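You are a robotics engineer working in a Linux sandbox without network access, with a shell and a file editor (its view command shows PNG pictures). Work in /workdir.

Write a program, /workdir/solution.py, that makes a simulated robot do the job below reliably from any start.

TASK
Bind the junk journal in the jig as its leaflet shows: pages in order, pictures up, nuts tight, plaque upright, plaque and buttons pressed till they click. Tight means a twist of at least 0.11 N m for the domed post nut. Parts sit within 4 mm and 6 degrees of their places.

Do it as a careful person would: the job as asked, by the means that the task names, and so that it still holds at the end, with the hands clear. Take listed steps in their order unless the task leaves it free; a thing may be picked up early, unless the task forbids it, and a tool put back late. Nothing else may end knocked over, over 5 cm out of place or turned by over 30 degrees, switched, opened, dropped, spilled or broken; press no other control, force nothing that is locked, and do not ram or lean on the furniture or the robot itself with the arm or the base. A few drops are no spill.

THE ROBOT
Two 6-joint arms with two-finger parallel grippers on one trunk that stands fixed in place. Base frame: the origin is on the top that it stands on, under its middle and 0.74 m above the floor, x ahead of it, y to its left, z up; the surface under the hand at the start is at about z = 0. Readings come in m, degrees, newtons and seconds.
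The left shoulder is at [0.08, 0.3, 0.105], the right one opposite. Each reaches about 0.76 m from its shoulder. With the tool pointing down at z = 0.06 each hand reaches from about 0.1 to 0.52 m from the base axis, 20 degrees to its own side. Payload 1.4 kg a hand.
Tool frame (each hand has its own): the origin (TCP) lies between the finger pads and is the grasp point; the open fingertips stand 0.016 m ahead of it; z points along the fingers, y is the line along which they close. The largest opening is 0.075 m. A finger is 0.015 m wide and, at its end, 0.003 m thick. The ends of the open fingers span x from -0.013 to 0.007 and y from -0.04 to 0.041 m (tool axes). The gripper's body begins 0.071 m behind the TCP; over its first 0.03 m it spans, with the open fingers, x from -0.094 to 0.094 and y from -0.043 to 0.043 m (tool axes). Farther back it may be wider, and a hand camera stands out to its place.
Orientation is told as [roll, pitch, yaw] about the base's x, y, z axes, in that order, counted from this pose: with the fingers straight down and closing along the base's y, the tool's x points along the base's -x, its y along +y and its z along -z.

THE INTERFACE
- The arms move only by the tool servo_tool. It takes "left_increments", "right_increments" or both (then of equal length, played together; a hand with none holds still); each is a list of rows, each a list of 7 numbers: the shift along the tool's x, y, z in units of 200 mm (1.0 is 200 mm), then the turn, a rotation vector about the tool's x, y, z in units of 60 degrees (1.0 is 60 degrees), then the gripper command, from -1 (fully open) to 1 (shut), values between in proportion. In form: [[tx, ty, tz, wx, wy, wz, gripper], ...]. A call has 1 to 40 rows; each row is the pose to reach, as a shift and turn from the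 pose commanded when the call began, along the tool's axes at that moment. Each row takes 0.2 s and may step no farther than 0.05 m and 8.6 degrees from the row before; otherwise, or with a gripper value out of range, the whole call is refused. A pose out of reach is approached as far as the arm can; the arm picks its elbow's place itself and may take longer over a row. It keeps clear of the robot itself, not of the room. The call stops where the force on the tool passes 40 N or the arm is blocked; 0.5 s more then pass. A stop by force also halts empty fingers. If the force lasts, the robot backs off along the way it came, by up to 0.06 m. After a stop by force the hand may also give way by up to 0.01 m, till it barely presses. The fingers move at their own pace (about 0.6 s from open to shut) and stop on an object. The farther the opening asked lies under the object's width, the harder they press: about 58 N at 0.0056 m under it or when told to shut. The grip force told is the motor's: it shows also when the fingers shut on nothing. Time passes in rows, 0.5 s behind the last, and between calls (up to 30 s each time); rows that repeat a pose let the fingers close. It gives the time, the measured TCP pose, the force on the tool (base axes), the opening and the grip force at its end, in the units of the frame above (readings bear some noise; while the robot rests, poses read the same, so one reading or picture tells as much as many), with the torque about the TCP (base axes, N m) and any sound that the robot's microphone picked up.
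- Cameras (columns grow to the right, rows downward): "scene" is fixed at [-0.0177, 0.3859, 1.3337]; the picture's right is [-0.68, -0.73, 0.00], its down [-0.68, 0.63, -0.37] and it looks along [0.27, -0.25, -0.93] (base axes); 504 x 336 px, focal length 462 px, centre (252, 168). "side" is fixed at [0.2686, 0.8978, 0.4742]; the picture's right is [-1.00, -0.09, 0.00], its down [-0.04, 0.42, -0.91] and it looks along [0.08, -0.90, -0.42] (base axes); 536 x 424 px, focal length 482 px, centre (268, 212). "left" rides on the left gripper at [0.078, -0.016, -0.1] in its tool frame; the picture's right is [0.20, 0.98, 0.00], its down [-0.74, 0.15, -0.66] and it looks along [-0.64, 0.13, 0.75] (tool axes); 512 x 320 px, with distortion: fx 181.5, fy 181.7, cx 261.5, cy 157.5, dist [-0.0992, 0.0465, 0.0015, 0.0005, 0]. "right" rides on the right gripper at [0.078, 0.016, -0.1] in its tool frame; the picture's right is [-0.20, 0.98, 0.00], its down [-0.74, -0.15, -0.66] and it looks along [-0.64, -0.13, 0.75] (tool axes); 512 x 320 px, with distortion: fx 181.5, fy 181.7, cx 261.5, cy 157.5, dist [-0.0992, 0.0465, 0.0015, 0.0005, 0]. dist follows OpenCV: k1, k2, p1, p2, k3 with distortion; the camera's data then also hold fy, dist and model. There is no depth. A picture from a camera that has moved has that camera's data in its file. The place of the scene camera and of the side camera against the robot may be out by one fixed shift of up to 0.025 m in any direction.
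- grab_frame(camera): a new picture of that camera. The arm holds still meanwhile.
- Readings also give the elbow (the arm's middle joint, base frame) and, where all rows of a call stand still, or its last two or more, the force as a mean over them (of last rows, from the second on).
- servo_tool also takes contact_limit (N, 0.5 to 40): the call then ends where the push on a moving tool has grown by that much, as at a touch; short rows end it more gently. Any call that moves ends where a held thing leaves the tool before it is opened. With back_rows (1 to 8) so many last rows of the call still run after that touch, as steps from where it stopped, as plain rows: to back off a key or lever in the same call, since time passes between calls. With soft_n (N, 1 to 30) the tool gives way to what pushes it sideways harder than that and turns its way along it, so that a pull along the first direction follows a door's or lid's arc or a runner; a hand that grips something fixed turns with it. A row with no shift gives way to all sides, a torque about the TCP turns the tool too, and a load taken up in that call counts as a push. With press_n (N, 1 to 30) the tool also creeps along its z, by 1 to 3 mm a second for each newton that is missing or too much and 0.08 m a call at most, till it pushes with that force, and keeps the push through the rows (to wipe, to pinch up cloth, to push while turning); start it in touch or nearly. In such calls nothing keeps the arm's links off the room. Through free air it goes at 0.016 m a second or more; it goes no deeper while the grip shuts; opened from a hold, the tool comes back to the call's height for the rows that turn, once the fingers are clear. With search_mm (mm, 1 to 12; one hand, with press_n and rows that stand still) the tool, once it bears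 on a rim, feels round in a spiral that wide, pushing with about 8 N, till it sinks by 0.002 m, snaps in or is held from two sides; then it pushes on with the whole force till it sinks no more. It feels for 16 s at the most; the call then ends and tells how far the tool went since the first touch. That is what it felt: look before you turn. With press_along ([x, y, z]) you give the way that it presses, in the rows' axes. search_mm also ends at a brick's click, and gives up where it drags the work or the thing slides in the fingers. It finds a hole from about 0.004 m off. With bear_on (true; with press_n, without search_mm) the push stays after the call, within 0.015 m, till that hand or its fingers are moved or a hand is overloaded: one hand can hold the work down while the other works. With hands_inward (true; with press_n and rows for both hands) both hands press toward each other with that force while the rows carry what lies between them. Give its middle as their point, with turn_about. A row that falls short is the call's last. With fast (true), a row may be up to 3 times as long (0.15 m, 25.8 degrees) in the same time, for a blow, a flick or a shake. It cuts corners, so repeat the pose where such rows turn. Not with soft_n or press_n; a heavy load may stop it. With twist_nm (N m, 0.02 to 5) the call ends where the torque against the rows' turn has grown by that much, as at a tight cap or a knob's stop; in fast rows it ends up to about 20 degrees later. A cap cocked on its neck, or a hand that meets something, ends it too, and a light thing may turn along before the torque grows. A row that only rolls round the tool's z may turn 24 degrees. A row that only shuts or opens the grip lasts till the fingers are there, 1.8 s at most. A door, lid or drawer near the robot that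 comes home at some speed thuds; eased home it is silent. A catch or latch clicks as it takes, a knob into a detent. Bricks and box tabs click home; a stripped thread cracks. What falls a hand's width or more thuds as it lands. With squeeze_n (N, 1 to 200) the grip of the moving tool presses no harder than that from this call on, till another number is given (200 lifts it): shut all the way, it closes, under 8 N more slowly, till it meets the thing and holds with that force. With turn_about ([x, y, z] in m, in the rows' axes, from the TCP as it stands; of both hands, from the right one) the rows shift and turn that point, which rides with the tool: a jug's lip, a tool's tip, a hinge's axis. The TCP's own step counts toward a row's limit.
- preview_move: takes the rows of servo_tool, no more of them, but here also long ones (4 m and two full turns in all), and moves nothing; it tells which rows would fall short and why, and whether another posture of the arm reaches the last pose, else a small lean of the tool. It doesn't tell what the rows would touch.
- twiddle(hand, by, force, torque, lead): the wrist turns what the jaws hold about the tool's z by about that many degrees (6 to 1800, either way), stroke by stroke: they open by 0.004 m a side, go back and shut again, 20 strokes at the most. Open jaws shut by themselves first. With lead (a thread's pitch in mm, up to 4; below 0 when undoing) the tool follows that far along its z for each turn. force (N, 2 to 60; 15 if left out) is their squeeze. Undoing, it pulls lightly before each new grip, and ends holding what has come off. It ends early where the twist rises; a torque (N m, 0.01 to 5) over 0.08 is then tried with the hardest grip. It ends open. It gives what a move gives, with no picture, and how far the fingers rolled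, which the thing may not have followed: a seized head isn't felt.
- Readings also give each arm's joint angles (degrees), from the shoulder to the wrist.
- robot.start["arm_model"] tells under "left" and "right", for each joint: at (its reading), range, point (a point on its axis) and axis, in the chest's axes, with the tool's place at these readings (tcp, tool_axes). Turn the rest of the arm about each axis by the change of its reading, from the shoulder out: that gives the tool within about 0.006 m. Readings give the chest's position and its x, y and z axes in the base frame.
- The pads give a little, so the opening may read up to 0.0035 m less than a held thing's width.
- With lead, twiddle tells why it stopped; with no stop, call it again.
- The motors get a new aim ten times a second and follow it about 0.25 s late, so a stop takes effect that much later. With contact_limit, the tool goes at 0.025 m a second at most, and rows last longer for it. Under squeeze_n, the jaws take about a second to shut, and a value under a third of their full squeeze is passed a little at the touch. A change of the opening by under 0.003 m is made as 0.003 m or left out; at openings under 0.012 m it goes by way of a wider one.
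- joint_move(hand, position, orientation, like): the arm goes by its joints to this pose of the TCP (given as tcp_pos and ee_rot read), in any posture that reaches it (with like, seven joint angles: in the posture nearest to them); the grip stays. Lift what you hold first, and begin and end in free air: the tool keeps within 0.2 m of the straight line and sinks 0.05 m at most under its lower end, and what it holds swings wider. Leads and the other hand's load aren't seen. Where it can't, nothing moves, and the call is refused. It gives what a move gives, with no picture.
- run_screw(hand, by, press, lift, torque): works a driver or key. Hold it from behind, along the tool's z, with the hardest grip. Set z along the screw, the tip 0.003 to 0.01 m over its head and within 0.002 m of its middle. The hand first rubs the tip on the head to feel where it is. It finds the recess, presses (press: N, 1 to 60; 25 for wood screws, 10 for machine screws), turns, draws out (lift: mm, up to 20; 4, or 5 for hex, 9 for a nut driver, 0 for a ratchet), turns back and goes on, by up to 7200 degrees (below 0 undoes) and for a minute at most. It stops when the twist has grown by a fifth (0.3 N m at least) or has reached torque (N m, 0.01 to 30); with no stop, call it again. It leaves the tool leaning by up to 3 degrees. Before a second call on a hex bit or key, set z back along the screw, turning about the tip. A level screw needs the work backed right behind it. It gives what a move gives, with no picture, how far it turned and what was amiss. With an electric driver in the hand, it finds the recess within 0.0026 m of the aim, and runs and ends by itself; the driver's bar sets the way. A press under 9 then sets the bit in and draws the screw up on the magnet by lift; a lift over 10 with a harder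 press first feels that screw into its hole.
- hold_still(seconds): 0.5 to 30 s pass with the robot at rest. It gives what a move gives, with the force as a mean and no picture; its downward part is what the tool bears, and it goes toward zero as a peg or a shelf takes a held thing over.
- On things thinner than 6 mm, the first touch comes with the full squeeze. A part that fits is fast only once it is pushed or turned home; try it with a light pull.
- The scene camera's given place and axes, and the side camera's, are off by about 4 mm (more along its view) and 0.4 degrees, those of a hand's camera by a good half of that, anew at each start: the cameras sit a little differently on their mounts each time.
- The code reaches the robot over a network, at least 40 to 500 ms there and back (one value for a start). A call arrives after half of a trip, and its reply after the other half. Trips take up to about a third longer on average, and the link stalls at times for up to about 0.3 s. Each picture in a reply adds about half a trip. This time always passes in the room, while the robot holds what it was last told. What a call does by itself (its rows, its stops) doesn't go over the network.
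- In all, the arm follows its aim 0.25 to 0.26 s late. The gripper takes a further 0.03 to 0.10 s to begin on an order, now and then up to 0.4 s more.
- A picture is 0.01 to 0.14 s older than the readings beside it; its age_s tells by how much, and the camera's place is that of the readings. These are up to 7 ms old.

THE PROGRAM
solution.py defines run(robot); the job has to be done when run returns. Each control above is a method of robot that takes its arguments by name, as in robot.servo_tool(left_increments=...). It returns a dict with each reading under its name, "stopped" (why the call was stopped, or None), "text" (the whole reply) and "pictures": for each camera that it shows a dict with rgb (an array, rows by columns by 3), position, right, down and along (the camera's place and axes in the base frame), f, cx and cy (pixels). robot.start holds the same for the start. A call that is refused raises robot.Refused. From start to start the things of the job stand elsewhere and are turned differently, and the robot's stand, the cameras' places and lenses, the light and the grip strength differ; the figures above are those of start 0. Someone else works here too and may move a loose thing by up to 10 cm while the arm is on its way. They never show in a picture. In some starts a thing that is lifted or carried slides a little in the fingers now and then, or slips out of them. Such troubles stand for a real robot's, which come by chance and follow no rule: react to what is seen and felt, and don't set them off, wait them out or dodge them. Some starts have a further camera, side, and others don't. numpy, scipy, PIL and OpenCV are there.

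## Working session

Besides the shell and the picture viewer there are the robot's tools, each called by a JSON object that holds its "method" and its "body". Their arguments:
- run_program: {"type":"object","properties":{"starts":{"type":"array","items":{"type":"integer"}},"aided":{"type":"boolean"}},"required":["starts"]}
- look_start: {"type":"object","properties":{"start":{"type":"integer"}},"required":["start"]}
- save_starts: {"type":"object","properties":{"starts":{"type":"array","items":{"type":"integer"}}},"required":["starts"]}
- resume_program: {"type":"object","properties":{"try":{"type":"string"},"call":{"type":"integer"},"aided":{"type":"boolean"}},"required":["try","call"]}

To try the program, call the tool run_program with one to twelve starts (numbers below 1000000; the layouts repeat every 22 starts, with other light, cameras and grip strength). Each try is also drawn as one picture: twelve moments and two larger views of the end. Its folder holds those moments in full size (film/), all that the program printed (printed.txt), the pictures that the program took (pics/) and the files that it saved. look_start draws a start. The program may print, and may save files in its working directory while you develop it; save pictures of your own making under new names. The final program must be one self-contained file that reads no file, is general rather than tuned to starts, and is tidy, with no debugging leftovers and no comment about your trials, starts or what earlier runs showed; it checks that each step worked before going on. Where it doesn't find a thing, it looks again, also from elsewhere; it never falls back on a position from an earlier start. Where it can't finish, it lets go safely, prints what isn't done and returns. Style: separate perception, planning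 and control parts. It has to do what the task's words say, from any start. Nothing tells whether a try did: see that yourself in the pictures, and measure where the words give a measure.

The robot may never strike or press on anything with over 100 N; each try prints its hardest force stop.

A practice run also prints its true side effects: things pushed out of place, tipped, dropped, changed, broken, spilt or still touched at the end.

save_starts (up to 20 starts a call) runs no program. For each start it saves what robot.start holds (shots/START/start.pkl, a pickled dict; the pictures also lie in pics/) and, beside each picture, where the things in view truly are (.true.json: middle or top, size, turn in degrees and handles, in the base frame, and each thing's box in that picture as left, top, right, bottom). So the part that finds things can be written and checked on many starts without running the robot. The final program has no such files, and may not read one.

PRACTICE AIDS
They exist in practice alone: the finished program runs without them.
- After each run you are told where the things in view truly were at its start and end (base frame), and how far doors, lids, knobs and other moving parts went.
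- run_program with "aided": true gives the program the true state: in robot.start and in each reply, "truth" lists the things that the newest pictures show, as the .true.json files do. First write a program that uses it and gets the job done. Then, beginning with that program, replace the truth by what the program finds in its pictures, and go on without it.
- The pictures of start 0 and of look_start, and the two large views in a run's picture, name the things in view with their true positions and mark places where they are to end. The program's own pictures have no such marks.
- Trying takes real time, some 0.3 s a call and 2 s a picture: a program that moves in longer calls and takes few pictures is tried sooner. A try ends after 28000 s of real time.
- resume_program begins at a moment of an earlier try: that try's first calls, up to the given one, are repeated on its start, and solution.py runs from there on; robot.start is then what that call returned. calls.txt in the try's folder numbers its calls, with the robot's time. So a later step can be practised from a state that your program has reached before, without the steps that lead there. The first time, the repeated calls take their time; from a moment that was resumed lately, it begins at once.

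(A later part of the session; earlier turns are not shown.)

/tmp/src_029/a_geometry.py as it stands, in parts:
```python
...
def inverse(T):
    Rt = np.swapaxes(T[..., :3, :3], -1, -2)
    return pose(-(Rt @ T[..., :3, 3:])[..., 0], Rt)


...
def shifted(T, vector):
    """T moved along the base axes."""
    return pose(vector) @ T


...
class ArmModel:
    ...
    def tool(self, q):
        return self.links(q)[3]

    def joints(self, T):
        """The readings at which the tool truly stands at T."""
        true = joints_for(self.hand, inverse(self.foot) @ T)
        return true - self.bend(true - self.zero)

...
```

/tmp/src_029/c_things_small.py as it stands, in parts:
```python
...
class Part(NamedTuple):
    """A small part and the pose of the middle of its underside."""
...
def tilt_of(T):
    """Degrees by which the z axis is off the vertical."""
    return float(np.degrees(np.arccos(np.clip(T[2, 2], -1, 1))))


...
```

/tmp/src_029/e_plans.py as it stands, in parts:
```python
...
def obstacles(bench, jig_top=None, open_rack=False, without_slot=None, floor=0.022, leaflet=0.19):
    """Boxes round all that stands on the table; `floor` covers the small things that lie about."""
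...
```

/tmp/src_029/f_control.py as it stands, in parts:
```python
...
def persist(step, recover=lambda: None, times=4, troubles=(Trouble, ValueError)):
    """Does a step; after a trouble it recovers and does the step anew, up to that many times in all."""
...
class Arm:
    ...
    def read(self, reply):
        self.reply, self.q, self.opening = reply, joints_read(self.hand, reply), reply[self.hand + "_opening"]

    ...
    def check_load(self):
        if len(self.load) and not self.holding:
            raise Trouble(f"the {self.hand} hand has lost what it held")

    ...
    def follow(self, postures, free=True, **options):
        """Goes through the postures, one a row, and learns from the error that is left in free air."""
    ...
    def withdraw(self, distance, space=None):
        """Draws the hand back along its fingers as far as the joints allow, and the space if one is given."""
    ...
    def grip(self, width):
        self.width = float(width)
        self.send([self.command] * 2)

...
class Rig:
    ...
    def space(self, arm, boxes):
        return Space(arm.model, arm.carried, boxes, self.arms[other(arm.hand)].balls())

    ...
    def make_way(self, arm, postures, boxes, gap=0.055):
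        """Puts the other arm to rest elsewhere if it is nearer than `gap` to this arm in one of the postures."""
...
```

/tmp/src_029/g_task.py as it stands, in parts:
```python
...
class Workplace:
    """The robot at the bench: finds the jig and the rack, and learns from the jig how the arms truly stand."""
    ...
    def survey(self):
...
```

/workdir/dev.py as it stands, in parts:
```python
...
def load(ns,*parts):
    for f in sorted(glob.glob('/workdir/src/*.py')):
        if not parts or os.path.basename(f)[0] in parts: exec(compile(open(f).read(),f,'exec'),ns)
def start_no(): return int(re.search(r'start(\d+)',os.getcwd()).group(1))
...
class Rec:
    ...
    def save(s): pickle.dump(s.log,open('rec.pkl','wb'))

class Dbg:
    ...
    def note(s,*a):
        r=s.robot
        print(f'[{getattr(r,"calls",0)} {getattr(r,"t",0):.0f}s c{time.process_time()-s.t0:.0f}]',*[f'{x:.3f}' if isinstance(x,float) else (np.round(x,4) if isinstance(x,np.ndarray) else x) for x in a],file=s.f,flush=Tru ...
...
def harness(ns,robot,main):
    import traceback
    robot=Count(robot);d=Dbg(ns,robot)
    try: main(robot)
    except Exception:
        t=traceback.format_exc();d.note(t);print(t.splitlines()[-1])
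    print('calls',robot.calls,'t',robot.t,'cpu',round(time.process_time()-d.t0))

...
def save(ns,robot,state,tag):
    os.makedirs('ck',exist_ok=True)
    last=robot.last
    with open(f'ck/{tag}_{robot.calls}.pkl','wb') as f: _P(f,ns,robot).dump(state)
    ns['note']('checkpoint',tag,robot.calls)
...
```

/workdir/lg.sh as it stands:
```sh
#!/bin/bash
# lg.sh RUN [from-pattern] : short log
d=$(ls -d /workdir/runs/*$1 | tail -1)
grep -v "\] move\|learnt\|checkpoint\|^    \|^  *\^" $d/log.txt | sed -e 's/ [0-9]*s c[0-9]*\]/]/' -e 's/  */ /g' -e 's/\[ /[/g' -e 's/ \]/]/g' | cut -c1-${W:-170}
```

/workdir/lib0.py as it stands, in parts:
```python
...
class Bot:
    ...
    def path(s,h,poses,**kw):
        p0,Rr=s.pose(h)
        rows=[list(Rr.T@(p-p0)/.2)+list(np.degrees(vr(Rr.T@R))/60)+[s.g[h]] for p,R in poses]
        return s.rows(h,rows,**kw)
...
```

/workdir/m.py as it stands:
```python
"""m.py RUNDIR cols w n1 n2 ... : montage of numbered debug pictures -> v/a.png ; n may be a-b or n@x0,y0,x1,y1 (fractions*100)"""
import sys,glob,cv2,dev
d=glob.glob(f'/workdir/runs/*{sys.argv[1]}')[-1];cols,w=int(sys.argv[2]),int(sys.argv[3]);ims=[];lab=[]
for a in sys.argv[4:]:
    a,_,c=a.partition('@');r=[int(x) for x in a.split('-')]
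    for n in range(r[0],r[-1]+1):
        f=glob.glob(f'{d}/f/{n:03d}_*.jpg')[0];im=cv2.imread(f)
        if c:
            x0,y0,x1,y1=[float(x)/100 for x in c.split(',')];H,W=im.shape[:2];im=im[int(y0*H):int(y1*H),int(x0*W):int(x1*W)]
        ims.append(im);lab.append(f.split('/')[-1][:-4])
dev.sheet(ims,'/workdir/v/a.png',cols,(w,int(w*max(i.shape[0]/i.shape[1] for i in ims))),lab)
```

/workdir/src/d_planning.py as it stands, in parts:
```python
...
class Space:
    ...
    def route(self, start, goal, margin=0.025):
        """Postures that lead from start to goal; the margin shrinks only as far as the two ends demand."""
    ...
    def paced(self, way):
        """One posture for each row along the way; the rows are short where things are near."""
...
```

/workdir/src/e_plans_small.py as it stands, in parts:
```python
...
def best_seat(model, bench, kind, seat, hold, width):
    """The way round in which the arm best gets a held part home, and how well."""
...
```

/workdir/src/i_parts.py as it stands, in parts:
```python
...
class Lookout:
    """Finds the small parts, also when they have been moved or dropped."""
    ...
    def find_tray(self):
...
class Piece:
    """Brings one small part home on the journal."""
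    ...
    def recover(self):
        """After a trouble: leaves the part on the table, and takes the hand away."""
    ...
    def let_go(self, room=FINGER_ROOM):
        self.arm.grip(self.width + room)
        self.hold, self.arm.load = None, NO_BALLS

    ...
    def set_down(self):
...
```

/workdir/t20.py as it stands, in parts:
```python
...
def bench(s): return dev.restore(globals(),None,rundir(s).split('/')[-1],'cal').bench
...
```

```bash
cd /workdir
cat > stub_drop.py <<'E'
import os;os.environ['OPENBLAS_NUM_THREADS']='1'
import sys;sys.path.insert(0,'/workdir')
import dev
DEV={}
dev.load(globals());cv2.setNumThreads(1)
N=dev.start_no() if 'start' in os.getcwd() else 0
rng=np.random.default_rng(N)
real_plan_grasp=plan_grasp
FORCE=[0]
def plan_grasp(*a):
    if FORCE[0]:
        FORCE[0]-=1;return None
    return real_plan_grasp(*a)
class Test(Piece):
    drops=0
    def fit_on(self):
        arm=self.arm
        if not self.drops:
            if self.kind=='nut': return Piece.fit_on(self)
            self.set_down();self.bench.hints=[h for h in self.bench.hints if h.strength!=5.0];return None
        self.drops-=1
        seat = best_seat(arm.model, self.bench, self.kind, self.seat, self.hold, self.width)[0]
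        on_top = shifted(seat, (POST_TOP - seat[2, 3]) * Z)
        q=arm.model.joints(shifted(on_top, HOVER * Z) @ self.hold)
        self.place.make_way(arm, [shifted(on_top, HOVER * Z) @ self.hold, seat @ self.hold])
        sp=self.place.rig.space(arm,obstacles(self.bench));way=sp.paced(sp.route(arm.goal,q))
        n=int(len(way)*rng.uniform(0.05,0.6))+1
        arm.follow(way[:n])
        T=arm.tool@inverse(self.hold)
        note('DROP',self.kind,(T[:3,3]-self.bench.jig[:3,3])*1e3,'tilt',tilt_of(T))
        arm.grip(self.width+0.004);arm.grip(0.0)
        arm.check_load()
def main(robot):
    place=Workplace(robot);place.survey()
    lookout=Lookout(place);lookout.find_tray()
    dev.save(globals(),robot,lookout,'t0')
    for kind,spot,force,drops in (('nut',POSTS[0],N%22!=17,0),('nut',POSTS[1],0,2),('plaque',STUDS[0],1,2),('button',STUDS[1],1,1)):
        FORCE[0]=int(force)
        p=Test(place,lookout,kind,spot);p.drops=drops
        note('=====',kind)
        try:
            seat=persist(p.bring,p.recover,5)
            if seat is not None:
                p.let_go(0.008);place.bench.mounted.append(Part(kind,p.seat));p.arm.withdraw(APPROACH)
            print(kind,'ok')
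        except (Trouble,ValueError) as t:
            note('GAVE UP',kind,t);print(kind,'FAILED',t)
            try: p.recover()
            except Exception as e: note('recover failed',e)
_print=print
def print(*a,**k):
    if a and str(a[0]).startswith('again'): return
    _print(*a,**k)
def run(robot): dev.harness(globals(),robot,main)
E
cp stub_drop.py solution.py && python -c "
import ast;ast.parse(open('solution.py').read())"
```

```text
(no output)
```

{"method": "run_program", "body": {"starts": [61,55,56,57,58,59], "aided": true}}

```text
start 61: the program ran to its end; ended at 1219 s after 462 calls; force stops 0; side effects: none; picture: runs/031_start61/film.png
truly, at the start (base frame, m): blue card page middle [0.321, -0.144, 0.098], turned -93.0 degrees; ledger page middle [0.168, -0.137, 0.074], turned -93.0 degrees; red card page middle [0.398, -0.147, 0.11], turned -93.0 degrees; green card page middle [0.27, -0.141, 0.09], turned -93.0 degrees; ledger page middle [0.194, -0.138, 0.078], turned -93.0 degrees; pink card page middle [0.372, -0.146, 0.106], turned -93.0 degrees; ledger page middle [0.219, -0.139, 0.082], turned -93.0 degrees; yellow card page middle [0.296, -0.143, 0.094], turned -93.0 degrees; purple card page middle [0.347, -0.145, 0.102], turned -93.0 degrees; ledger page middle [0.245, -0.14, 0.086], turned -93.0 degrees; front cover middle [0.422, -0.148, 0.117], turned -93.0 degrees; spine strip middle [0.364, 0.353, 0.018], turned -91.0 degrees; brass washer middle [0.403, 0.272, 0.018], turned 89.0 degrees; brass washer middle [0.358, 0.273, 0.018], turned 89.0 degrees; domed post nut middle [0.186, 0.319, 0.01], turned 89.0 degrees; snap button middle [0.187, 0.097, 0.004], turned 136.0 degrees
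truly, at the end (base frame, m): blue card page middle [0.321, -0.144, 0.098], turned -93.0 degrees; ledger page middle [0.168, -0.137, 0.074], turned -93.0 degrees; red card page middle [0.398, -0.147, 0.11], turned -93.0 degrees; green card page middle [0.27, -0.141, 0.09], turned -93.0 degrees; ledger page middle [0.194, -0.138, 0.078], turned -93.0 degrees; pink card page middle [0.372, -0.146, 0.106], turned -93.0 degrees; ledger page middle [0.219, -0.139, 0.082], turned -93.0 degrees; yellow card page middle [0.296, -0.143, 0.094], turned -93.0 degrees; purple card page middle [0.347, -0.145, 0.102], turned -93.0 degrees; ledger page middle [0.245, -0.14, 0.086], turned -93.0 degrees; front cover middle [0.422, -0.148, 0.117], turned -93.0 degrees; spine strip middle [0.364, 0.352, 0.018], turned -91.0 degrees; domed post nut middle [0.36, 0.178, 0.077], turned 180.0 degrees; snap button middle [0.175, 0.05, 0.004], turned 166.0 degrees; domed post nut middle [0.28, 0.178, 0.077], turned -100.0 degrees; snap button middle [0.233, 0.04, 0.004], turned 85.0 degrees
nut ok
nut ok
plaque FAILED no plaque was found
button ok
calls 462 t 1218.9 cpu 207

start 55: the program ran to its end; ended at 1456 s after 475 calls; force stops 0; side effects: none; picture: runs/031_start55/film.png
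truly, at the start (base frame, m): blue card page middle [0.326, -0.123, 0.098], turned -80.0 degrees; ledger page middle [0.176, -0.15, 0.074], turned -80.0 degrees; red card page middle [0.402, -0.11, 0.11], turned -80.0 degrees; green card page middle [0.276, -0.132, 0.09], turned -80.0 degrees; ledger page middle [0.201, -0.146, 0.078], turned -80.0 degrees; pink card page middle [0.376, -0.114, 0.106], turned -80.0 degrees; ledger page middle [0.226, -0.141, 0.082], turned -80.0 degrees; yellow card page middle [0.301, -0.128, 0.094], turned -80.0 degrees; purple card page middle [0.351, -0.119, 0.102], turned -80.0 degrees; ledger page middle [0.251, -0.137, 0.086], turned -80.0 degrees; front cover middle [0.426, -0.105, 0.117], turned -80.0 degrees; spine strip middle [0.383, 0.381, 0.018], turned -92.0 degrees; brass washer middle [0.42, 0.299, 0.018], turned 88.0 degrees; brass washer middle [0.375, 0.301, 0.018], turned 88.0 degrees; domed post nut middle [0.384, 0.057, 0.009], turned 167.0 degrees; snap button middle [0.131, 0.366, 0.004], turned -175.0 degrees
truly, at the end (base frame, m): blue card page middle [0.326, -0.123, 0.098], turned -80.0 degrees; ledger page middle [0.176, -0.15, 0.074], turned -80.0 degrees; red card page middle [0.402, -0.11, 0.11], turned -80.0 degrees; green card page middle [0.276, -0.132, 0.09], turned -80.0 degrees; ledger page middle [0.201, -0.146, 0.078], turned -80.0 degrees; pink card page middle [0.376, -0.114, 0.106], turned -80.0 degrees; ledger page middle [0.226, -0.141, 0.082], turned -80.0 degrees; yellow card page middle [0.301, -0.128, 0.094], turned -80.0 degrees; purple card page middle [0.351, -0.119, 0.102], turned -80.0 degrees; ledger page middle [0.251, -0.137, 0.086], turned -80.0 degrees; front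 cover middle [0.426, -0.105, 0.117], turned -80.0 degrees; spine strip middle [0.383, 0.381, 0.018], turned -92.0 degrees; brass washer middle [0.42, 0.299, 0.018], turned 88.0 degrees; brass washer middle [0.375, 0.301, 0.018], turned 88.0 degrees; domed post nut middle [0.23, 0.178, 0.077], turned 89.0 degrees; snap button middle [0.304, 0.454, 0.004], turned 138.0 degrees
nut ok
nut FAILED no nut was found
plaque ok
button ok
calls 475 t 1455.3 cpu 295

start 56: the program ran to its end; ended at 1269 s after 469 calls; force stops 0; side effects: none; picture: runs/031_start56/film.png
truly, at the start (base frame, m): blue card page middle [0.344, -0.148, 0.098], turned -90.0 degrees; ledger page middle [0.191, -0.149, 0.074], turned -90.0 degrees; red card page middle [0.421, -0.147, 0.11], turned -90.0 degrees; green card page middle [0.293, -0.148, 0.09], turned -90.0 degrees; ledger page middle [0.217, -0.149, 0.078], turned -90.0 degrees; pink card page middle [0.395, -0.147, 0.106], turned -90.0 degrees; ledger page middle [0.242, -0.149, 0.082], turned -90.0 degrees; yellow card page middle [0.319, -0.148, 0.094], turned -90.0 degrees; purple card page middle [0.37, -0.148, 0.102], turned -90.0 degrees; ledger page middle [0.268, -0.149, 0.086], turned -90.0 degrees; front cover middle [0.445, -0.147, 0.117], turned -90.0 degrees; spine strip middle [0.313, 0.363, 0.018], turned -99.0 degrees; brass washer middle [0.34, 0.278, 0.018], turned 81.0 degrees; brass washer middle [0.296, 0.285, 0.018], turned 81.0 degrees; domed post nut middle [0.449, 0.222, 0.009], turned -147.0 degrees; snap button middle [0.39, 0.118, 0.004], turned -126.0 degrees
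truly, at the end (base frame, m): blue card page middle [0.344, -0.148, 0.098], turned -90.0 degrees; ledger page middle [0.191, -0.149, 0.074], turned -90.0 degrees; red card page middle [0.421, -0.147, 0.11], turned -90.0 degrees; green card page middle [0.293, -0.148, 0.09], turned -90.0 degrees; ledger page middle [0.217, -0.149, 0.078], turned -90.0 degrees; pink card page middle [0.395, -0.147, 0.106], turned -90.0 degrees; ledger page middle [0.242, -0.149, 0.082], turned -90.0 degrees; yellow card page middle [0.319, -0.148, 0.094], turned -90.0 degrees; purple card page middle [0.37, -0.148, 0.102], turned -90.0 degrees; ledger page middle [0.268, -0.149, 0.086], turned -90.0 degrees; front cover middle [0.445, -0.147, 0.117], turned -90.0 degrees; spine strip middle [0.313, 0.363, 0.018], turned -99.0 degrees; brass washer middle [0.34, 0.278, 0.018], turned 81.0 degrees; brass washer middle [0.296, 0.285, 0.018], turned 81.0 degrees; domed post nut middle [0.231, 0.128, 0.077], turned -103.0 degrees; snap button middle [0.39, 0.118, 0.004], turned -126.0 degrees
nut ok
nut ok
plaque FAILED no plaque was found
button FAILED the fingers missed the button
calls 469 t 1269.3 cpu 180

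start 57: the program ran to its end; ended at 856 s after 330 calls; force stops 0; side effects: none; picture: runs/031_start57/film.png
truly, at the start (base frame, m): blue card page middle [0.294, -0.16, 0.098], turned -85.0 degrees; ledger page middle [0.142, -0.172, 0.074], turned -85.0 degrees; red card page middle [0.37, -0.154, 0.11], turned -85.0 degrees; green card page middle [0.243, -0.164, 0.09], turned -85.0 degrees; ledger page middle [0.167, -0.17, 0.078], turned -85.0 degrees; pink card page middle [0.345, -0.156, 0.106], turned -85.0 degrees; ledger page middle [0.192, -0.168, 0.082], turned -85.0 degrees; yellow card page middle [0.269, -0.162, 0.094], turned -85.0 degrees; purple card page middle [0.319, -0.158, 0.102], turned -85.0 degrees; ledger page middle [0.218, -0.166, 0.086], turned -85.0 degrees; front cover middle [0.395, -0.152, 0.117], turned -85.0 degrees; spine strip middle [0.346, 0.291, 0.018], turned -77.0 degrees; brass washer middle [0.403, 0.223, 0.018], turned 103.0 degrees; brass washer middle [0.359, 0.212, 0.018], turned 103.0 degrees; domed post nut middle [0.466, 0.06, 0.009], turned -151.0 degrees; snap button middle [0.422, 0.248, 0.012], turned -52.0 degrees
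truly, at the end (base frame, m): blue card page middle [0.294, -0.16, 0.098], turned -85.0 degrees; ledger page middle [0.142, -0.172, 0.074], turned -85.0 degrees; red card page middle [0.37, -0.154, 0.11], turned -85.0 degrees; green card page middle [0.243, -0.164, 0.09], turned -85.0 degrees; ledger page middle [0.167, -0.17, 0.078], turned -85.0 degrees; pink card page middle [0.345, -0.156, 0.106], turned -85.0 degrees; ledger page middle [0.192, -0.168, 0.082], turned -85.0 degrees; yellow card page middle [0.269, -0.162, 0.094], turned -85.0 degrees; purple card page middle [0.319, -0.158, 0.102], turned -85.0 degrees; ledger page middle [0.218, -0.166, 0.086], turned -85.0 degrees; front cover middle [0.395, -0.152, 0.117], turned -85.0 degrees; spine strip middle [0.346, 0.291, 0.018], turned -77.0 degrees; brass washer middle [0.403, 0.223, 0.018], turned 103.0 degrees; brass washer middle [0.359, 0.212, 0.018], turned 103.0 degrees; domed post nut middle [0.36, 0.078, 0.077], turned 95.0 degrees; snap button middle [0.358, 0.019, 0.048], turned -102.0 degrees
nut ok
nut ok
plaque FAILED the left arm was stopped: out of reach
button ok
calls 330 t 855.7 cpu 138

start 58: the program ran to its end; ended at 919 s after 404 calls; force stops 0; side effects: none; picture: runs/031_start58/film.png
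truly, at the start (base frame, m): blue card page middle [0.367, -0.414, 0.098], turned -73.0 degrees; ledger page middle [0.221, -0.459, 0.074], turned -73.0 degrees; red card page middle [0.44, -0.392, 0.11], turned -73.0 degrees; green card page middle [0.319, -0.429, 0.09], turned -73.0 degrees; ledger page middle [0.245, -0.452, 0.078], turned -73.0 degrees; pink card page middle [0.416, -0.399, 0.106], turned -73.0 degrees; ledger page middle [0.27, -0.444, 0.082], turned -73.0 degrees; yellow card page middle [0.343, -0.422, 0.094], turned -73.0 degrees; purple card page middle [0.392, -0.407, 0.102], turned -73.0 degrees; ledger page middle [0.294, -0.437, 0.086], turned -73.0 degrees; front cover middle [0.464, -0.385, 0.117], turned -73.0 degrees; spine strip middle [0.258, 0.094, 0.018], turned -56.0 degrees; domed post nut middle [0.129, -0.21, 0.009], turned 37.0 degrees; snap button middle [0.456, -0.126, 0.004], turned 120.0 degrees; domed post nut middle [0.478, -0.202, 0.009], turned 24.0 degrees; snap button middle [0.272, -0.269, 0.004], turned 98.0 degrees
truly, at the end (base frame, m): 
nut ok
nut ok
plaque ok
button ok
calls 404 t 919.0 cpu 154

start 59: the program ran to its end; ended at 1338 s after 563 calls; force stops 0; side effects: none; picture: runs/031_start59/film.png
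truly, at the start (base frame, m): blue card page middle [0.37, -0.511, 0.098], turned -88.0 degrees; ledger page middle [0.217, -0.515, 0.074], turned -88.0 degrees; red card page middle [0.447, -0.508, 0.11], turned -88.0 degrees; green card page middle [0.319, -0.512, 0.09], turned -88.0 degrees; ledger page middle [0.243, -0.515, 0.078], turned -88.0 degrees; pink card page middle [0.421, -0.509, 0.106], turned -88.0 degrees; ledger page middle [0.268, -0.514, 0.082], turned -88.0 degrees; yellow card page middle [0.345, -0.512, 0.094], turned -88.0 degrees; purple card page middle [0.396, -0.51, 0.102], turned -88.0 degrees; ledger page middle [0.294, -0.513, 0.086], turned -88.0 degrees; front cover middle [0.471, -0.508, 0.117], turned -88.0 degrees; spine strip middle [0.417, -0.059, 0.018], turned -100.0 degrees; brass washer middle [0.442, -0.145, 0.018], turned 80.0 degrees; brass washer middle [0.398, -0.137, 0.018], turned 80.0 degrees; domed post nut middle [0.187, -0.06, 0.009], turned 100.0 degrees; snap button middle [0.108, -0.024, 0.004], turned -147.0 degrees
truly, at the end (base frame, m): blue card page middle [0.37, -0.511, 0.098], turned -88.0 degrees; ledger page middle [0.217, -0.516, 0.074], turned -88.0 degrees; red card page middle [0.447, -0.508, 0.11], turned -88.0 degrees; green card page middle [0.319, -0.512, 0.09], turned -88.0 degrees; ledger page middle [0.243, -0.515, 0.078], turned -88.0 degrees; pink card page middle [0.421, -0.509, 0.106], turned -88.0 degrees; ledger page middle [0.268, -0.514, 0.082], turned -88.0 degrees; yellow card page middle [0.345, -0.512, 0.094], turned -88.0 degrees; purple card page middle [0.396, -0.51, 0.102], turned -88.0 degrees; ledger page middle [0.294, -0.513, 0.086], turned -88.0 degrees;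 front cover middle [0.471, -0.508, 0.117], turned -88.0 degrees; spine strip middle [0.417, -0.059, 0.018], turned -100.0 degrees; brass washer middle [0.442, -0.145, 0.018], turned 80.0 degrees; brass washer middle [0.398, -0.137, 0.018], turned 80.0 degrees; domed post nut middle [0.281, -0.222, 0.077], turned 160.0 degrees; snap button middle [0.196, 0.072, 0.011], turned -132.0 degrees
nut ok
nut ok
plaque FAILED no plaque was found
button ok
calls 563 t 1338.2 cpu 243
```

```bash
cd /workdir && for s in 61 55 56; do echo "#### $s"; W=150 ./lg.sh 031_start$s | grep -E "=====|DROP|AGAIN|GAVE|drag|grasp|lying_|gripped|on_|recover" | cut -c1-150; done
```

```text
#### 61
[43] ===== nut
[61] #25 lying_nut match 0.28/29 d [0.7 -3.5 -0.] [0. 0. 0.] 0 [409.4 269.5 8.]
[63] #26 lying_nut match 0.25/30 d [-1.6 -4.3 0.] [0. 0. 0.] 0 [362.8 271.7 8.]
[65] #27 lying_nut match 0.59/28 d [-1.5 -1.4 0.] [0. 0. 0.] 0 [464.9 453.8 0.]
[65] grasp nut left True tip [0. 0. 2.75] tool z [0. 0. -1.]
[74] gripped 0.018 53.300
[82] ===== nut
[85] #32 lying_nut match 0.46/47 d [-0. -0. 0.6] [-0.1 0. 0.] 90 [200.3 318.8 10.]
[85] drag left [-0.1 0.01 -0.99] [0.13 -0.99 -0.03] [-0.035 0.0606 0.]
[89] #33 on_nut [-1.2712 0.4092 -5.8367] [-0.1, 0.6, 10.1]
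[91] #34 dragged_nut [-0.1822 0.3783 -0.3886] [-1.5, -0.4, -2.2]
[94] #35 lying_nut match 0.01/28 d [-0. 0. 0.] [0. 0. 0.] 0 [155.9 379. 0.]
[96] #36 lying_nut match 0.48/42 d [-0. -0.7 0.2] [0.6 0. -0.] 90 [199.2 324. 10.]
[96] drag left [-0.1 0.01 -0.99] [0.13 -0.99 -0.03] [-0.035 0.0606 0.]
[100] #37 on_nut [-1.8392 0.6349 -5.9437] [0.4, 0.3, 9.2]
[102] #38 dragged_nut [-1.4561 0.7167 0.4973] [0.3, -2.4, -1.3]
[105] #39 lying_nut match 0.01/27 d [0. 0. 0.] [0. 0. 0.] 0 [155.9 384.7 0.]
[107] #40 lying_nut match 0.49/48 d [-0. 1. 1.1] [-1.1 0. 0.] 90 [198.3 331.2 10.]
[107] grasp nut left False tip [2.1642 0.5799 12.6101] tool z [-0.35 -0.25 -0.9]
[116] gripped 0.018 52.800
[127] #44 lying_nut match 0.51/48 d [-0. -1.2 0.9] [-13.9 -0. 0.] 90 [208.7 464.8 10.]
[127] grasp nut left False tip [4.2426 -0. 4.5074] tool z [-0.17 0.69 -0.71]
[136] gripped 0.019 52.800
[147] #48 lying_nut match 0.41/21 d [-1.9 2.1 -0.] [0. 0. 0.] 0 [223. 455.8 -0.]
[147] grasp nut left True tip [0. 0. 2.75] tool z [0. 0. -1.]
[157] gripped 0.018 53.400
[160] DROP nut [12.4642 250.9297 96.6482] tilt 7.113
[162] AGAIN the left hand has lost what it held 
[167] #51 lying_nut match 0.17/28 d [2.2 -3.3 0.] [0. 0. 0.] 0 [365.2 271. 8.]
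[169] #52 lying_nut match 0.32/28 d [0.3 -3.4 0.] [0. 0. 0.] 0 [409.2 269.3 8.]
[171] #53 lying_nut match 0.08/44 d [-0. -1.3 0.1] [-0. 0. 0.] 90 [411.9 372.7 18.]
[173] #54 lying_nut match 0.04/35 d [0. 0.1 -0.5] [0. 0. -0.] 90 [338.6 377.8 18.]
[190] #62 lying_nut match 0.53/41 d [-0. 0. 2.1] [0.6 0. -0.] 90 [352.4 461.8 10.]
[190] grasp nut left False tip [5.7956 -0. 10.3029] tool z [0. 0.26 -0.97]
[199] gripped 0.019 52.700
[210] #66 lying_nut match 0.48/42 d [-0. 1.7 0.5] [0.2 0. -0.] 90 [311. 434.5 10.]
[210] grasp nut left False tip [4.2426 -0. 1.5074] tool z [0.61 -0.36 -0.71]
[219] gripped 0.019 53.300
[230] #70 lying_nut match 0.52/25 d [0.9 2.1 0.] [0. 0. 0.] 0 [239.4 455.8 0.]
[230] grasp nut left True tip [0. 0. 2.75] tool z [0. 0. -1.]
[239] gripped 0.019 52.600
[242] DROP nut [91.1481 106.2103 146.032] tilt 15.665
[244] AGAIN the left hand has lost what it held 
[249] #73 lying_nut match 0.26/31 d [-0.1 -4.2 0.] [0. 0. 0.] 0 [408. 268.9 8.]
[251] #74 lying_nut match 0.38/18 d [0.9 -1.5 0.] [0. 0. 0.] 0 [540.9 219.7 0.]
[251] grasp nut left True tip [0. 0. 2.75] tool z [0. 0. -1.]
[260] gripped 0.019 52.900
[269] ===== plaque
[272] #79 lying_plaque match 0.88/71 d [0.9 -0.9 -0.] [0. 0. -2.5] 0 [193.2 168.6 -0.]
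[272] drag left [-0.08 0.02 -1.] [0.72 0.69 -0.05] [-0.0606 -0.035 0.]
[276] #80 on_plaque [-1.353 -1.6297 -6.0811] [-0.1, 0.7, 10.4]
[278] #81 dragged_plaque [-2.3508 -2.3046 0.1893] [0.1, 2.2, 0.4]
[281] #82 lying_plaque match 0.09/71 d [-0.2 -0.2 -0.] [0. 0. -0.9] 0 [133.8 134.6 -0.]
[283] #83 lying_plaque match 0.88/52 d [0.8 0.5 -0.1] [0. 0. -2.5] 0 [190.7 166.7 -0.1]
[283] grasp plaque left True tip [0. 0. 1.5] tool z [0. 0. -1.]
[292] gripped 0.023 53.200
[295] DROP plaque [-57.6939 -27.111 137.4211] tilt 18.876
[297] AGAIN the left hand has lost what it held 
[328] AGAIN no plaque was found 
[352] AGAIN no plaque was found 
[379] AGAIN no plaque was found 
[399] #132 lying_plaque match 0.04/52 d [-0. -0.3 0.] [0. 0. 0.2] 0 [415.3 336.1 8.]
[414] #139 lying_plaque match 0.03/74 d [-0.2 0.1 -0.] [0. 0. -0.3] 0 [370.6 340. 8.]
[414] GAVE UP plaque no plaque was found
[414] ===== button
[416] #140 lying_button match 0.52/31 d [-1.4 3.5 0.] [0. 0. 0.] 0 [205.6 43.2 0.]
[416] drag left [-0.01 -0.02 -1.] [-0.77 -0.63 0.03] [-0.03 0. 0.]
[421] #141 on_button [-0.4307 1.3076 -6.8931] [0.1, 0.8, 5.9]
[423] #142 dragged_button [-6.8217 8.2658 -7.2488] [2.8, -0.7, 2.8]
[426] #143 lying_button match 0.54/28 d [-2.5 0.3 0.] [0. 0. 0.] 0 [183.4 37. 0.]
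[426] grasp button left True tip [0. 0. 1.5] tool z [0. 0. -1.]
[435] gripped 0.020 53.300
[438] DROP button [-99.5746 -91.679 241.8531] tilt 27.662
[440] AGAIN the left hand has lost what it held 
[445] #146 lying_button match 0.52/25 d [-0.4 2.5 0.] [0. 0. 0.] 0 [191.5 97.8 0.]
[445] grasp button left True tip [0. 0. 1.5] tool z [0. 0. -1.]
[454] gripped 0.020 53.100
#### 55
[43] ===== nut
[57] #24 lying_nut match 0.35/36 d [-0.7 2.9 -0.] [0. 0. 0.] 0 [416.1 296. 8.]
[59] #25 lying_nut match 0.29/26 d [-1.7 0.2 0.] [0. 0. 0.] 0 [372.3 297.8 8.]
[61] #26 lying_nut match 0.47/27 d [-0.7 0.4 0.] [0. 0. 0.] 0 [380.8 52.9 0.]
[61] drag left [-0.08 -0.26 -0.96] [-0.96 -0.24 0.14] [-0.0606 -0.035 0.]
[65] #27 on_nut [-0.7368 -0.7653 -8.8419] [4.9, 0.6, 8.0]
[67] #28 dragged_nut [-0.663 0.1227 1.9652] [3.7, -1.3, 1.1]
[70] #29 lying_nut match 0.02/44 d [0. -0. 0.] [-0. 0. 0.] 90 [328.4 22. 10.]
[72] #30 lying_nut match 0.44/32 d [-0. -0.5 -0.] [0. 0. 0.] 0 [376.9 47.5 -0.]
[72] grasp nut left True tip [0. 0. 2.75] tool z [0. 0. -1.]
[81] gripped 0.019 53.400
[91] ===== nut
[94] #35 lying_nut match 0.47/34 d [-0.4 0.9 -0.] [0. 0. 0.] 0 [63. 120.9 -0.]
[94] grasp nut left True tip [0. 0. 2.75] tool z [0. 0. -1.]
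[103] gripped 0.018 52.300
[106] DROP nut [-88.0797 7.9423 149.1002] tilt 16.343
[108] AGAIN the left hand has lost what it held 
[113] #38 lying_nut match 0.24/34 d [-1.8 1.8 -0.] [0. 0. 0.] 0 [372.3 295.4 8.]
[115] #39 lying_nut match 0.33/33 d [1.8 -2.7 -0.] [0. 0. 0.] 0 [418.7 294.7 8.]
[128] #45 lying_nut match 0.36/43 d [0. -2.4 3.4] [-0.7 0. 0.] 90 [10.1 70.8 10.]
[128] drag left [-0.04 -0.46 -0.89] [1. 0.03 -0.06] [-0.0606 0.035 0.]
[133] #46 on_nut [0.5062 7.1499 -8.321] [-0.7, 1.4, 5.3]
[135] #47 dragged_nut [-0.0025 0.1376 -0.4835] [2.7, 0.2, -0.9]
[138] #48 lying_nut match 0.02/41 d [-0. 0. 0.] [-0. 0. 0.] 90 [-55. 108.5 10.]
[138] AGAIN no free way for the left arm 
[138] AGAIN no free way for the left arm 
[138] AGAIN no free way for the left arm 
[141] #49 lying_nut match 0.30/28 d [-0.7 1.6 -0.] [0. 0. 0.] 0 [417.4 293.8 8.]
[143] #50 lying_nut match 0.19/29 d [0.2 -3.2 0.] [0. 0. 0.] 0 [371.4 295.7 8.]
[145] #51 lying_nut match 0.09/36 d [0. 1.4 -0.2] [0.1 0. -0.] 90 [420.5 395.8 18.]
[157] #57 lying_nut match 0.28/28 d [-0.5 -2.8 0.] [0. 0. 0.] 0 [372.1 296.3 8.]
[159] #58 lying_nut match 0.26/28 d [-0.1 -3.1 0.] [0. 0. 0.] 0 [416.4 294.3 8.]
[173] #65 lying_nut match 0.25/30 d [-0.3 1.8 -0.] [0. 0. 0.] 0 [416.2 295.1 8.]
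[175] #66 lying_nut match 0.31/34 d [-0. 1.5 0.] [0. 0. 0.] 0 [371.9 297.1 8.]
[175] AGAIN no nut was found 
[177] #67 lying_nut match 0.29/28 d [0.1 1.2 -0.] [0. 0. 0.] 0 [416.4 292.9 8.]
[179] #68 lying_nut match 0.22/28 d [-0.6 2.8 -0.] [0. 0. 0.] 0 [372.6 297.2 8.]
[191] #74 lying_nut match 0.29/28 d [-0.3 -3.4 0.] [0. 0. 0.] 0 [417.4 292.8 8.]
[193] #75 lying_nut match 0.32/35 d [0.6 -3.8 0.] [0. 0. 0.] 0 [372.5 294.9 8.]
[206] #81 lying_nut match 0.00/21 d [0. -0. -0.] [0. 0. 0.] 0 [268.9 241.4 -0.]
[208] #82 lying_nut match 0.28/28 d [-3.2 -2. 0.] [0. 0. 0.] 0 [370.9 296.9 8.]
[210] #83 lying_nut match 0.28/34 d [0.6 2.3 -0.] [0. 0. 0.] 0 [416.1 293.6 8.]
[210] AGAIN no nut was found 
[212] #84 lying_nut match 0.24/34 d [-2.3 -2.3 0.] [0. 0. 0.] 0 [370.8 296.6 8.]
[214] #85 lying_nut match 0.34/24 d [0.9 -2.5 -0.] [0. 0. 0.] 0 [417.4 295.9 8.]
[230] #93 lying_nut match 0.21/27 d [2.7 0.1 0.] [0. 0. 0.] 0 [371.1 297.7 8.]
[232] #94 lying_nut match 0.36/43 d [0. 2.3 1.4] [1.9 0. -0.] 90 [410.2 289.7 18.]
[245] #100 lying_nut match 0.38/22 d [0.7 2. -0.] [0. 0. 0.] 0 [372. 297.8 8.]
[247] #101 lying_nut match 0.39/29 d [1.5 -2.9 -0.] [0. 0. 0.] 0 [416.8 294.3 8.]
[249] #102 lying_nut match 0.01/48 d [-0. -0. -0.] [0. 0. -0.] 90 [247.9 220.4 10.]
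[249] GAVE UP nut no nut was found
[249] ===== plaque
[251] #103 lying_plaque match 0.20/68 d [-10.4 0. -6.9] [-0. 3.5 0.] 35 [422.4 267.9 6.5]
[253] #104 lying_plaque match 0.55/74 d [2.3 -0.8 -0.2] [0.4 -0.6 0.2] 19 [372.7 256.4 7.]
[253] drag left [0.01 -0.05 -1.] [-0.92 -0.38 0.01] [-0.0433 -0.025 0.]
[257] #105 on_plaque [0.7745 1.1362 -2.1103] [0.0, 0.2, 3.0]
[259] #106 dragged_plaque [0.105 1.8865 -0.2441] [4.4, 0.6, 0.8]
[262] #107 lying_plaque match 0.06/71 d [4.7 0.1 -0.] [0. 0. -4.9] 0 [331.5 232.8 -0.]
[264] #108 lying_plaque match 0.56/68 d [2.1 0.4 -0.3] [1.3 -0.5 1.3] 18 [371.5 255.2 6.3]
[264] grasp plaque left False tip [0.0337 0. 1.5002] tool z [0. 0.32 -0.95]
[273] gripped 0.051 52.900
[285] #112 lying_plaque match 0.80/50 d [0.8 0.6 0.1] [0. 0. -2.1] 0 [134.3 30.9 0.1]
[285] grasp plaque left True tip [0. -0.3479 1.5243] tool z [0.07 -0.12 -0.99]
[294] gripped 0.023 52.700
[297] DROP plaque [53.8376 -82.4185 179.1601] tilt 22.252
[299] AGAIN the left hand has lost what it held 
[318] #121 lying_plaque match 0.55/40 d [0.7 0.1 0.] [0. 0. -1.8] 0 [393.2 -21.8 0.]
[318] grasp plaque right False tip [0. 0.3047 1.5186] tool z [0.11 -0.05 -0.99]
[329] gripped 0.023 53.300
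[341] #125 lying_plaque match 0.86/69 d [0.4 0.3 0.] [0. 0. 3.3] 0 [139.9 31.9 0.]
[341] grasp plaque right True tip [0. 0.4386 2.5655] tool z [-0.25 0.15 -0.96]
[351] gripped 0.023 53.100
[355] DROP plaque [-157.5818 -72.8337 101.2881] tilt 11.176
[357] AGAIN the right hand has lost what it held 
[361] #128 lying_plaque match 0.03/77 d [-0. -0. 0.] [0. 0. -0.1] 0 [379.3 363.6 8.]
[377] #135 lying_plaque match 0.86/71 d [1.4 0.5 -0.] [0. 0. -0.9] 0 [108.6 61.4 -0.]
[377] grasp plaque left True tip [0. -0.3479 1.5243] tool z [0.12 -0.06 -0.99]
[387] gripped 0.023 53.200
[395] ===== button
[398] #139 lying_button match 0.50/27 d [-1.3 2. 0.] [0. 0. 0.] 0 [234.6 227. 0.]
[398] drag left [-0.1 0.01 -0.99] [0.13 -0.99 -0.03] [0.07 0. 0.]
[402] #140 on_button [-1.578 0.2591 -7.8765] [0.8, 1.0, 10.5]
[404] #141 dragged_button [12.4178 2.1006 -7.7592] [-4.3, -0.7, 5.5]
[407] #142 lying_button match 0.59/27 d [-3. 1. 0.] [0. 0. 0.] 0 [288.4 222.9 0.]
[407] grasp button left True tip [0. 0. 1.5] tool z [0. 0. -1.]
[416] gripped 0.019 52.600
[419] DROP button [1.6894 122.5557 113.3528] tilt 7.461
[421] AGAIN the left hand has lost what it held 
[426] #145 lying_button match 0.59/32 d [0.5 2.5 0.] [0. 0. 0.] 0 [126.9 362.4 0.]
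[426] grasp button left True tip [0.0631 -0.2354 1.5149] tool z [0.03 -0.12 -0.99]
[430] AGAIN the left arm was stopped: out of reach 
[436] #147 lying_button match 0.49/24 d [0.7 3.3 0.] [0. 0. 0.] 0 [127.1 363.3 0.]
[436] grasp button left True tip [-0.2111 0.1219 1.5149] tool z [-0.11 0.06 -0.99]
[441] AGAIN the left arm was stopped: out of reach 
[447] #149 lying_button match 0.59/34 d [1.8 2.5 0.] [0. 0. 0.] 0 [128.2 362.5 0.]
[447] grasp button left True tip [0.0631 -0.2354 1.5149] tool z [0.03 -0.12 -0.99]
[451] AGAIN the left arm was stopped: out of reach 
[457] #151 lying_button match 0.51/22 d [0.5 3.1 0.] [0. 0. 0.] 0 [126.9 363. 0.]
[457] grasp button left True tip [-0.269 0.1553 2.3409] tool z [-0.22 0.13 -0.97]
[467] gripped 0.019 53.100
#### 56
[43] ===== nut
[57] #24 lying_nut match 0.45/27 d [-2.5 -2.6 -0.] [0. 0. 0.] 0 [335.2 273.4 8.]
[59] #25 lying_nut match 0.38/27 d [2.2 -2.2 0.] [0. 0. 0.] 0 [290.4 281.5 8.]
[61] #26 lying_nut match 0.49/27 d [0.6 0.5 -0.] [0. 0. 0.] 0 [396.6 166.5 -0.]
[61] drag left [0.01 -0.05 -1.] [-0.92 -0.38 0.01] [-0.0676 0.0181 0.]
[65] #27 on_nut [-1.199 -0.0301 -8.6789] [3.9, -0.6, 8.1]
[67] #28 dragged_nut [-1.2295 0.4262 -0.048] [3.0, -0.7, 0.1]
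[70] #29 lying_nut match 0.02/27 d [0. -0. -0.] [0. 0. 0.] 0 [329.7 184.3 -0.]
[72] #30 lying_nut match 0.45/26 d [0.1 -0.4 -0.] [0. 0. 0.] 0 [442.7 218.1 -0.]
[72] grasp nut left True tip [0. 0. 2.75] tool z [0. 0. -1.]
[81] gripped 0.019 56.700
[91] ===== nut
[94] #35 lying_nut match 0.50/34 d [0.2 2.2 -0.] [0. 0. 0.] 0 [388.8 168.2 -0.]
[94] grasp nut left True tip [0. 0. 2.75] tool z [0. 0. -1.]
[103] gripped 0.020 56.700
[106] DROP nut [84.0144 84.6998 104.2636] tilt 8.179
[108] AGAIN the left hand has lost what it held 
[113] #38 lying_nut match 0.29/30 d [2.6 -3.3 0.] [0. 0. 0.] 0 [292.2 282.1 8.]
[115] #39 lying_nut match 0.47/45 d [0. -1.1 -0.] [-6.2 0. 0.] 90 [354.5 172. 10.]
[115] grasp nut left False tip [5.7956 -0. 10.3029] tool z [0.03 -0.26 -0.97]
[124] gripped 0.019 56.900
[135] #43 lying_nut match 0.40/45 d [-0. -0.6 1.5] [-0.2 0. 0.] 90 [374.5 184. 10.]
[135] grasp nut left False tip [5.9553 0. 8.0188] tool z [-0. 0.12 -0.99]
[145] gripped 0.019 56.900
[156] #47 lying_nut match 0.43/44 d [-0. 0.9 0.8] [2.5 0. -0.] 90 [315.7 181.8 10.]
[156] grasp nut left False tip [4.2426 -0. 4.5074] tool z [-0.03 -0.71 -0.71]
[165] gripped 0.019 57.100
[176] #51 lying_nut match 0.45/27 d [-0.2 0.3 -0.] [0. 0. 0.] 0 [374.9 179.8 -0.]
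[176] grasp nut left True tip [0. 0. 2.75] tool z [0. 0. -1.]
[185] gripped 0.018 57.000
[188] DROP nut [127.1023 105.4609 66.692] tilt 4.423
[190] AGAIN the left hand has lost what it held 
[195] #54 lying_nut match 0.26/32 d [-1.8 1.2 -0.] [0. 0. 0.] 0 [335.9 273.7 8.]
[197] #55 lying_nut match 0.45/26 d [0.5 0.8 0.] [0. 0. 0.] 0 [440. 184.8 0.]
[197] grasp nut left True tip [0. 0. 2.75] tool z [0. 0. -1.]
[206] gripped 0.019 56.800
[249] ===== plaque
[252] #64 lying_plaque match 0.86/46 d [1.3 0.2 0.] [0. 0. -0.9] 0 [145.1 -34.2 0.]
[252] drag left [-0.31 -0.3 -0.9] [-0.93 0.29 0.23] [-0.029 0.0078 0.]
[257] #65 on_plaque [1.5032 -0.5636 -8.9696] [2.2, 1.0, 6.5]
[259] #66 dragged_plaque [-0.6786 3.7314 -6.086] [2.9, -0.8, 3.0]
[262] #67 lying_plaque match 0.25/57 d [-0.9 13.7 0.] [0. 0. 1.6] 0 [129.3 -23.6 0.]
[264] #68 lying_plaque match 0.84/46 d [0.6 0. 0.1] [0. 0. -0.8] 0 [140.1 -32.4 0.1]
[264] grasp plaque left True tip [0. -0.3479 1.5243] tool z [-0.09 -0.11 -0.99]
[273] gripped 0.023 57.100
[276] DROP plaque [-34.5929 -57.6912 107.7651] tilt 11.263
[278] AGAIN the left hand has lost what it held 
[306] AGAIN no plaque was found 
[317] #86 lying_plaque match 0.20/84 d [-4.1 2.7 1.8] [-1.1 -0.2 -2.4] 21 [333.1 221.8 4.5]
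[327] AGAIN no plaque was found 
[353] AGAIN no plaque was found 
[384] #118 lying_plaque match 0.05/52 d [-0. -0.2 0.] [0. 0. -0.1] 0 [260. 351.7 8.]
[384] GAVE UP plaque no plaque was found
[384] ===== button
[387] #119 lying_button match 0.55/32 d [-0.8 2.9 0.] [0. 0. 0.] 0 [281.2 -36.6 0.]
[387] drag left [0.12 -0.23 -0.97] [0.94 0.35 0.03] [-0.07 0. 0.]
[393] #120 on_button [-3.4249 2.6039 -10.0634] [0.1, 0.1, 4.2]
[395] #121 dragged_button [-10.2486 6.5632 -10.5129] [2.1, -2.0, 1.2]
[399] #122 lying_button match 0.53/28 d [-1. 1.7 0.] [0. 0. 0.] 0 [227. -45.3 0.]
[399] grasp button right True tip [-0.2437 0. 1.5149] tool z [-0.12 0. -0.99]
[409] gripped 0.000 44.000
[409] AGAIN the fingers missed the button 
[414] #125 lying_button match 0.52/29 d [-0.2 -2.8 0.] [0. 0. 0.] 0 [227.9 -43.8 0.]
[414] grasp button right True tip [0.2354 -0.0631 1.5149] tool z [0.12 -0.03 -0.99]
[423] gripped 0.000 43.300
[423] AGAIN the fingers missed the button 
[428] #128 lying_button match 0.53/25 d [1.5 3.8 0.] [0. 0. 0.] 0 [226.5 -44.7 0.]
[428] grasp button left True tip [0.3389 -0.0908 2.3524] tool z [0.28 -0.08 -0.96]
[438] gripped 0.000 43.600
[438] AGAIN the fingers missed the button 
[443] #131 lying_button match 0.47/32 d [-0.9 3. 0.] [0. 0. 0.] 0 [227.2 -44. 0.]
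[443] grasp button right True tip [-0.1034 -0.1034 2.3089] tool z [-0.09 -0.09 -0.99]
[453] gripped 0.000 44.000
[453] AGAIN the fingers missed the button 
[458] #134 lying_button match 0.47/27 d [0.7 2.7 0.] [0. 0. 0.] 0 [224.2 -44.3 0.]
[458] grasp button right True tip [-0.2437 0. 1.5149] tool z [-0.12 0. -0.99]
[467] gripped 0.000 43.700
[467] GAVE UP button the fingers missed the button
```

```bash
cd /workdir && for s in 57 58 59; do echo "#### $s"; W=110 ./lg.sh 031_start$s | grep -E "=====|DROP|AGAIN|GAVE|\] drag|recover" | cut -c1-90; done; grep -h "out of reach" runs/031_start55/replies.txt runs/031_start57/replies.txt | cut -c1-420 | awk 'NR==1||NR==4||NR==7'; python m.py 031_start56 4 400 119 120 121 122 123 124 125 127
```

```text
#### 57
[44] ===== nut
[63] drag left [-0.06 0.01 -1.] [-0.42 0.91 0.03] [-0.0433 -0.025 0.]
[89] ===== nut
[104] DROP nut [68.7958 -16.5667 170.7133] tilt 18.577
[106] AGAIN the left hand has lost what it held 
[165] DROP nut [-96.8946 -54.7297 109.7465] tilt 5.769
[167] AGAIN the left hand has lost what it held 
[228] ===== plaque
[230] drag left [0.19 -0.65 -0.74] [-0.93 0.12 -0.35] [0.0129 -0.0483 0.]
[277] AGAIN the left arm was stopped: out of reach 
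[279] GAVE UP plaque the left arm was stopped: out of reach
[281] recover failed the left arm was stopped: out of reach
[281] ===== button
[285] drag left [-0.11 0.11 -0.99] [-0.41 -0.91 -0.06] [-0.07 0. 0.]
[306] DROP button [31.6448 -16.3263 160.7168] tilt 17.405
[308] AGAIN the left hand has lost what it held 
#### 58
[43] ===== nut
[63] drag right [0.22 -0.16 -0.96] [-0.35 -0.94 0.08] [-0.035 -0.0606 0.]
[92] ===== nut
[108] DROP nut [177.2927 -51.7201 158.932] tilt 20.659
[110] AGAIN the right hand has lost what it held 
[183] DROP nut [43.3104 -25.7097 113.4481] tilt 10.749
[185] AGAIN the right hand has lost what it held 
[195] drag right [0.05 0.13 -0.99] [-0.99 0.16 -0.03] [0.0181 -0.0676 0.]
[233] ===== plaque
[236] drag left [-0.01 -0.02 -1.] [-0.77 -0.63 0.03] [-0.0676 0.0181 0.]
[262] DROP plaque [-23.5005 132.8424 100.5299] tilt 7.858
[264] AGAIN the right hand has lost what it held 
[315] DROP plaque [45.0883 -104.7757 104.7701] tilt 14.840
[317] AGAIN the right hand has lost what it held 
[355] ===== button
[358] drag right [0.1 0.1 -0.99] [0.42 -0.91 -0.05] [-0. -0.07 0.]
[380] DROP button [101.7321 -4.6624 137.9411] tilt 20.597
[382] AGAIN the right hand has lost what it held 
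#### 59
[42] ===== nut
[62] drag right [-0.13 0.01 -0.99] [-0.99 -0.11 0.12] [0.0606 -0.035 0.]
[91] ===== nut
[126] DROP nut [-36.1113 -69.0685 132.6082] tilt 5.107
[128] AGAIN the right hand has lost what it held 
[156] drag right [0.21 -0.53 -0.82] [-0.93 -0.36 -0.01] [0.0495 0.0495 0.]
[205] DROP nut [27.3538 -94.8389 126.4286] tilt 15.569
[207] AGAIN the right hand has lost what it held 
[331] AGAIN no good hold on the nut was found 
[354] ===== plaque
[357] drag right [-0.06 0.01 -1.] [-0.42 0.91 0.03] [0. 0.07 0.]
[393] DROP plaque [-156.5674 42.2128 77.3899] tilt 16.295
[395] AGAIN the right hand has lost what it held 
[424] DROP plaque [-129.6382 75.8655 136.4799] tilt 40.088
[426] AGAIN the right hand has lost what it held 
[458] AGAIN no plaque was found 
[488] AGAIN no plaque was found 
[513] GAVE UP plaque no plaque was found
[513] ===== button
[515] drag left [-0.06 0.01 -1.] [-0.42 0.91 0.03] [0. 0.05 0.]
[538] DROP button [-172.348 253.133 63.5608] tilt 2.321
[540] AGAIN the right hand has lost what it held 
430 servo_tool left {'left_increments': 4} t 1342.6 stop None p [0.1372, 0.3629, 0.064] F [-0.3, -0.1, 1.2] M [0.01, 0.04, 0.01] o 0.0321 0.0 ["left hand out of reach, approached as far as the arm can: row 2 (row 2: the arm would meet the robot's body; short by 0.007 m and 0.0 degrees)"]
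277 servo_tool left {'left_increments': 8} t 749.3 stop None p [0.136, 0.0579, 0.0307] F [0.5, 0.3, -1.0] M [-0.01, 0.05, -0.03] o 0.0361 0.2 ["left hand out of reach, approached as far as the arm can: row 3 (row 3: the arm would meet the robot's body; short by 0.008 m and 0.0 degrees)"]
```

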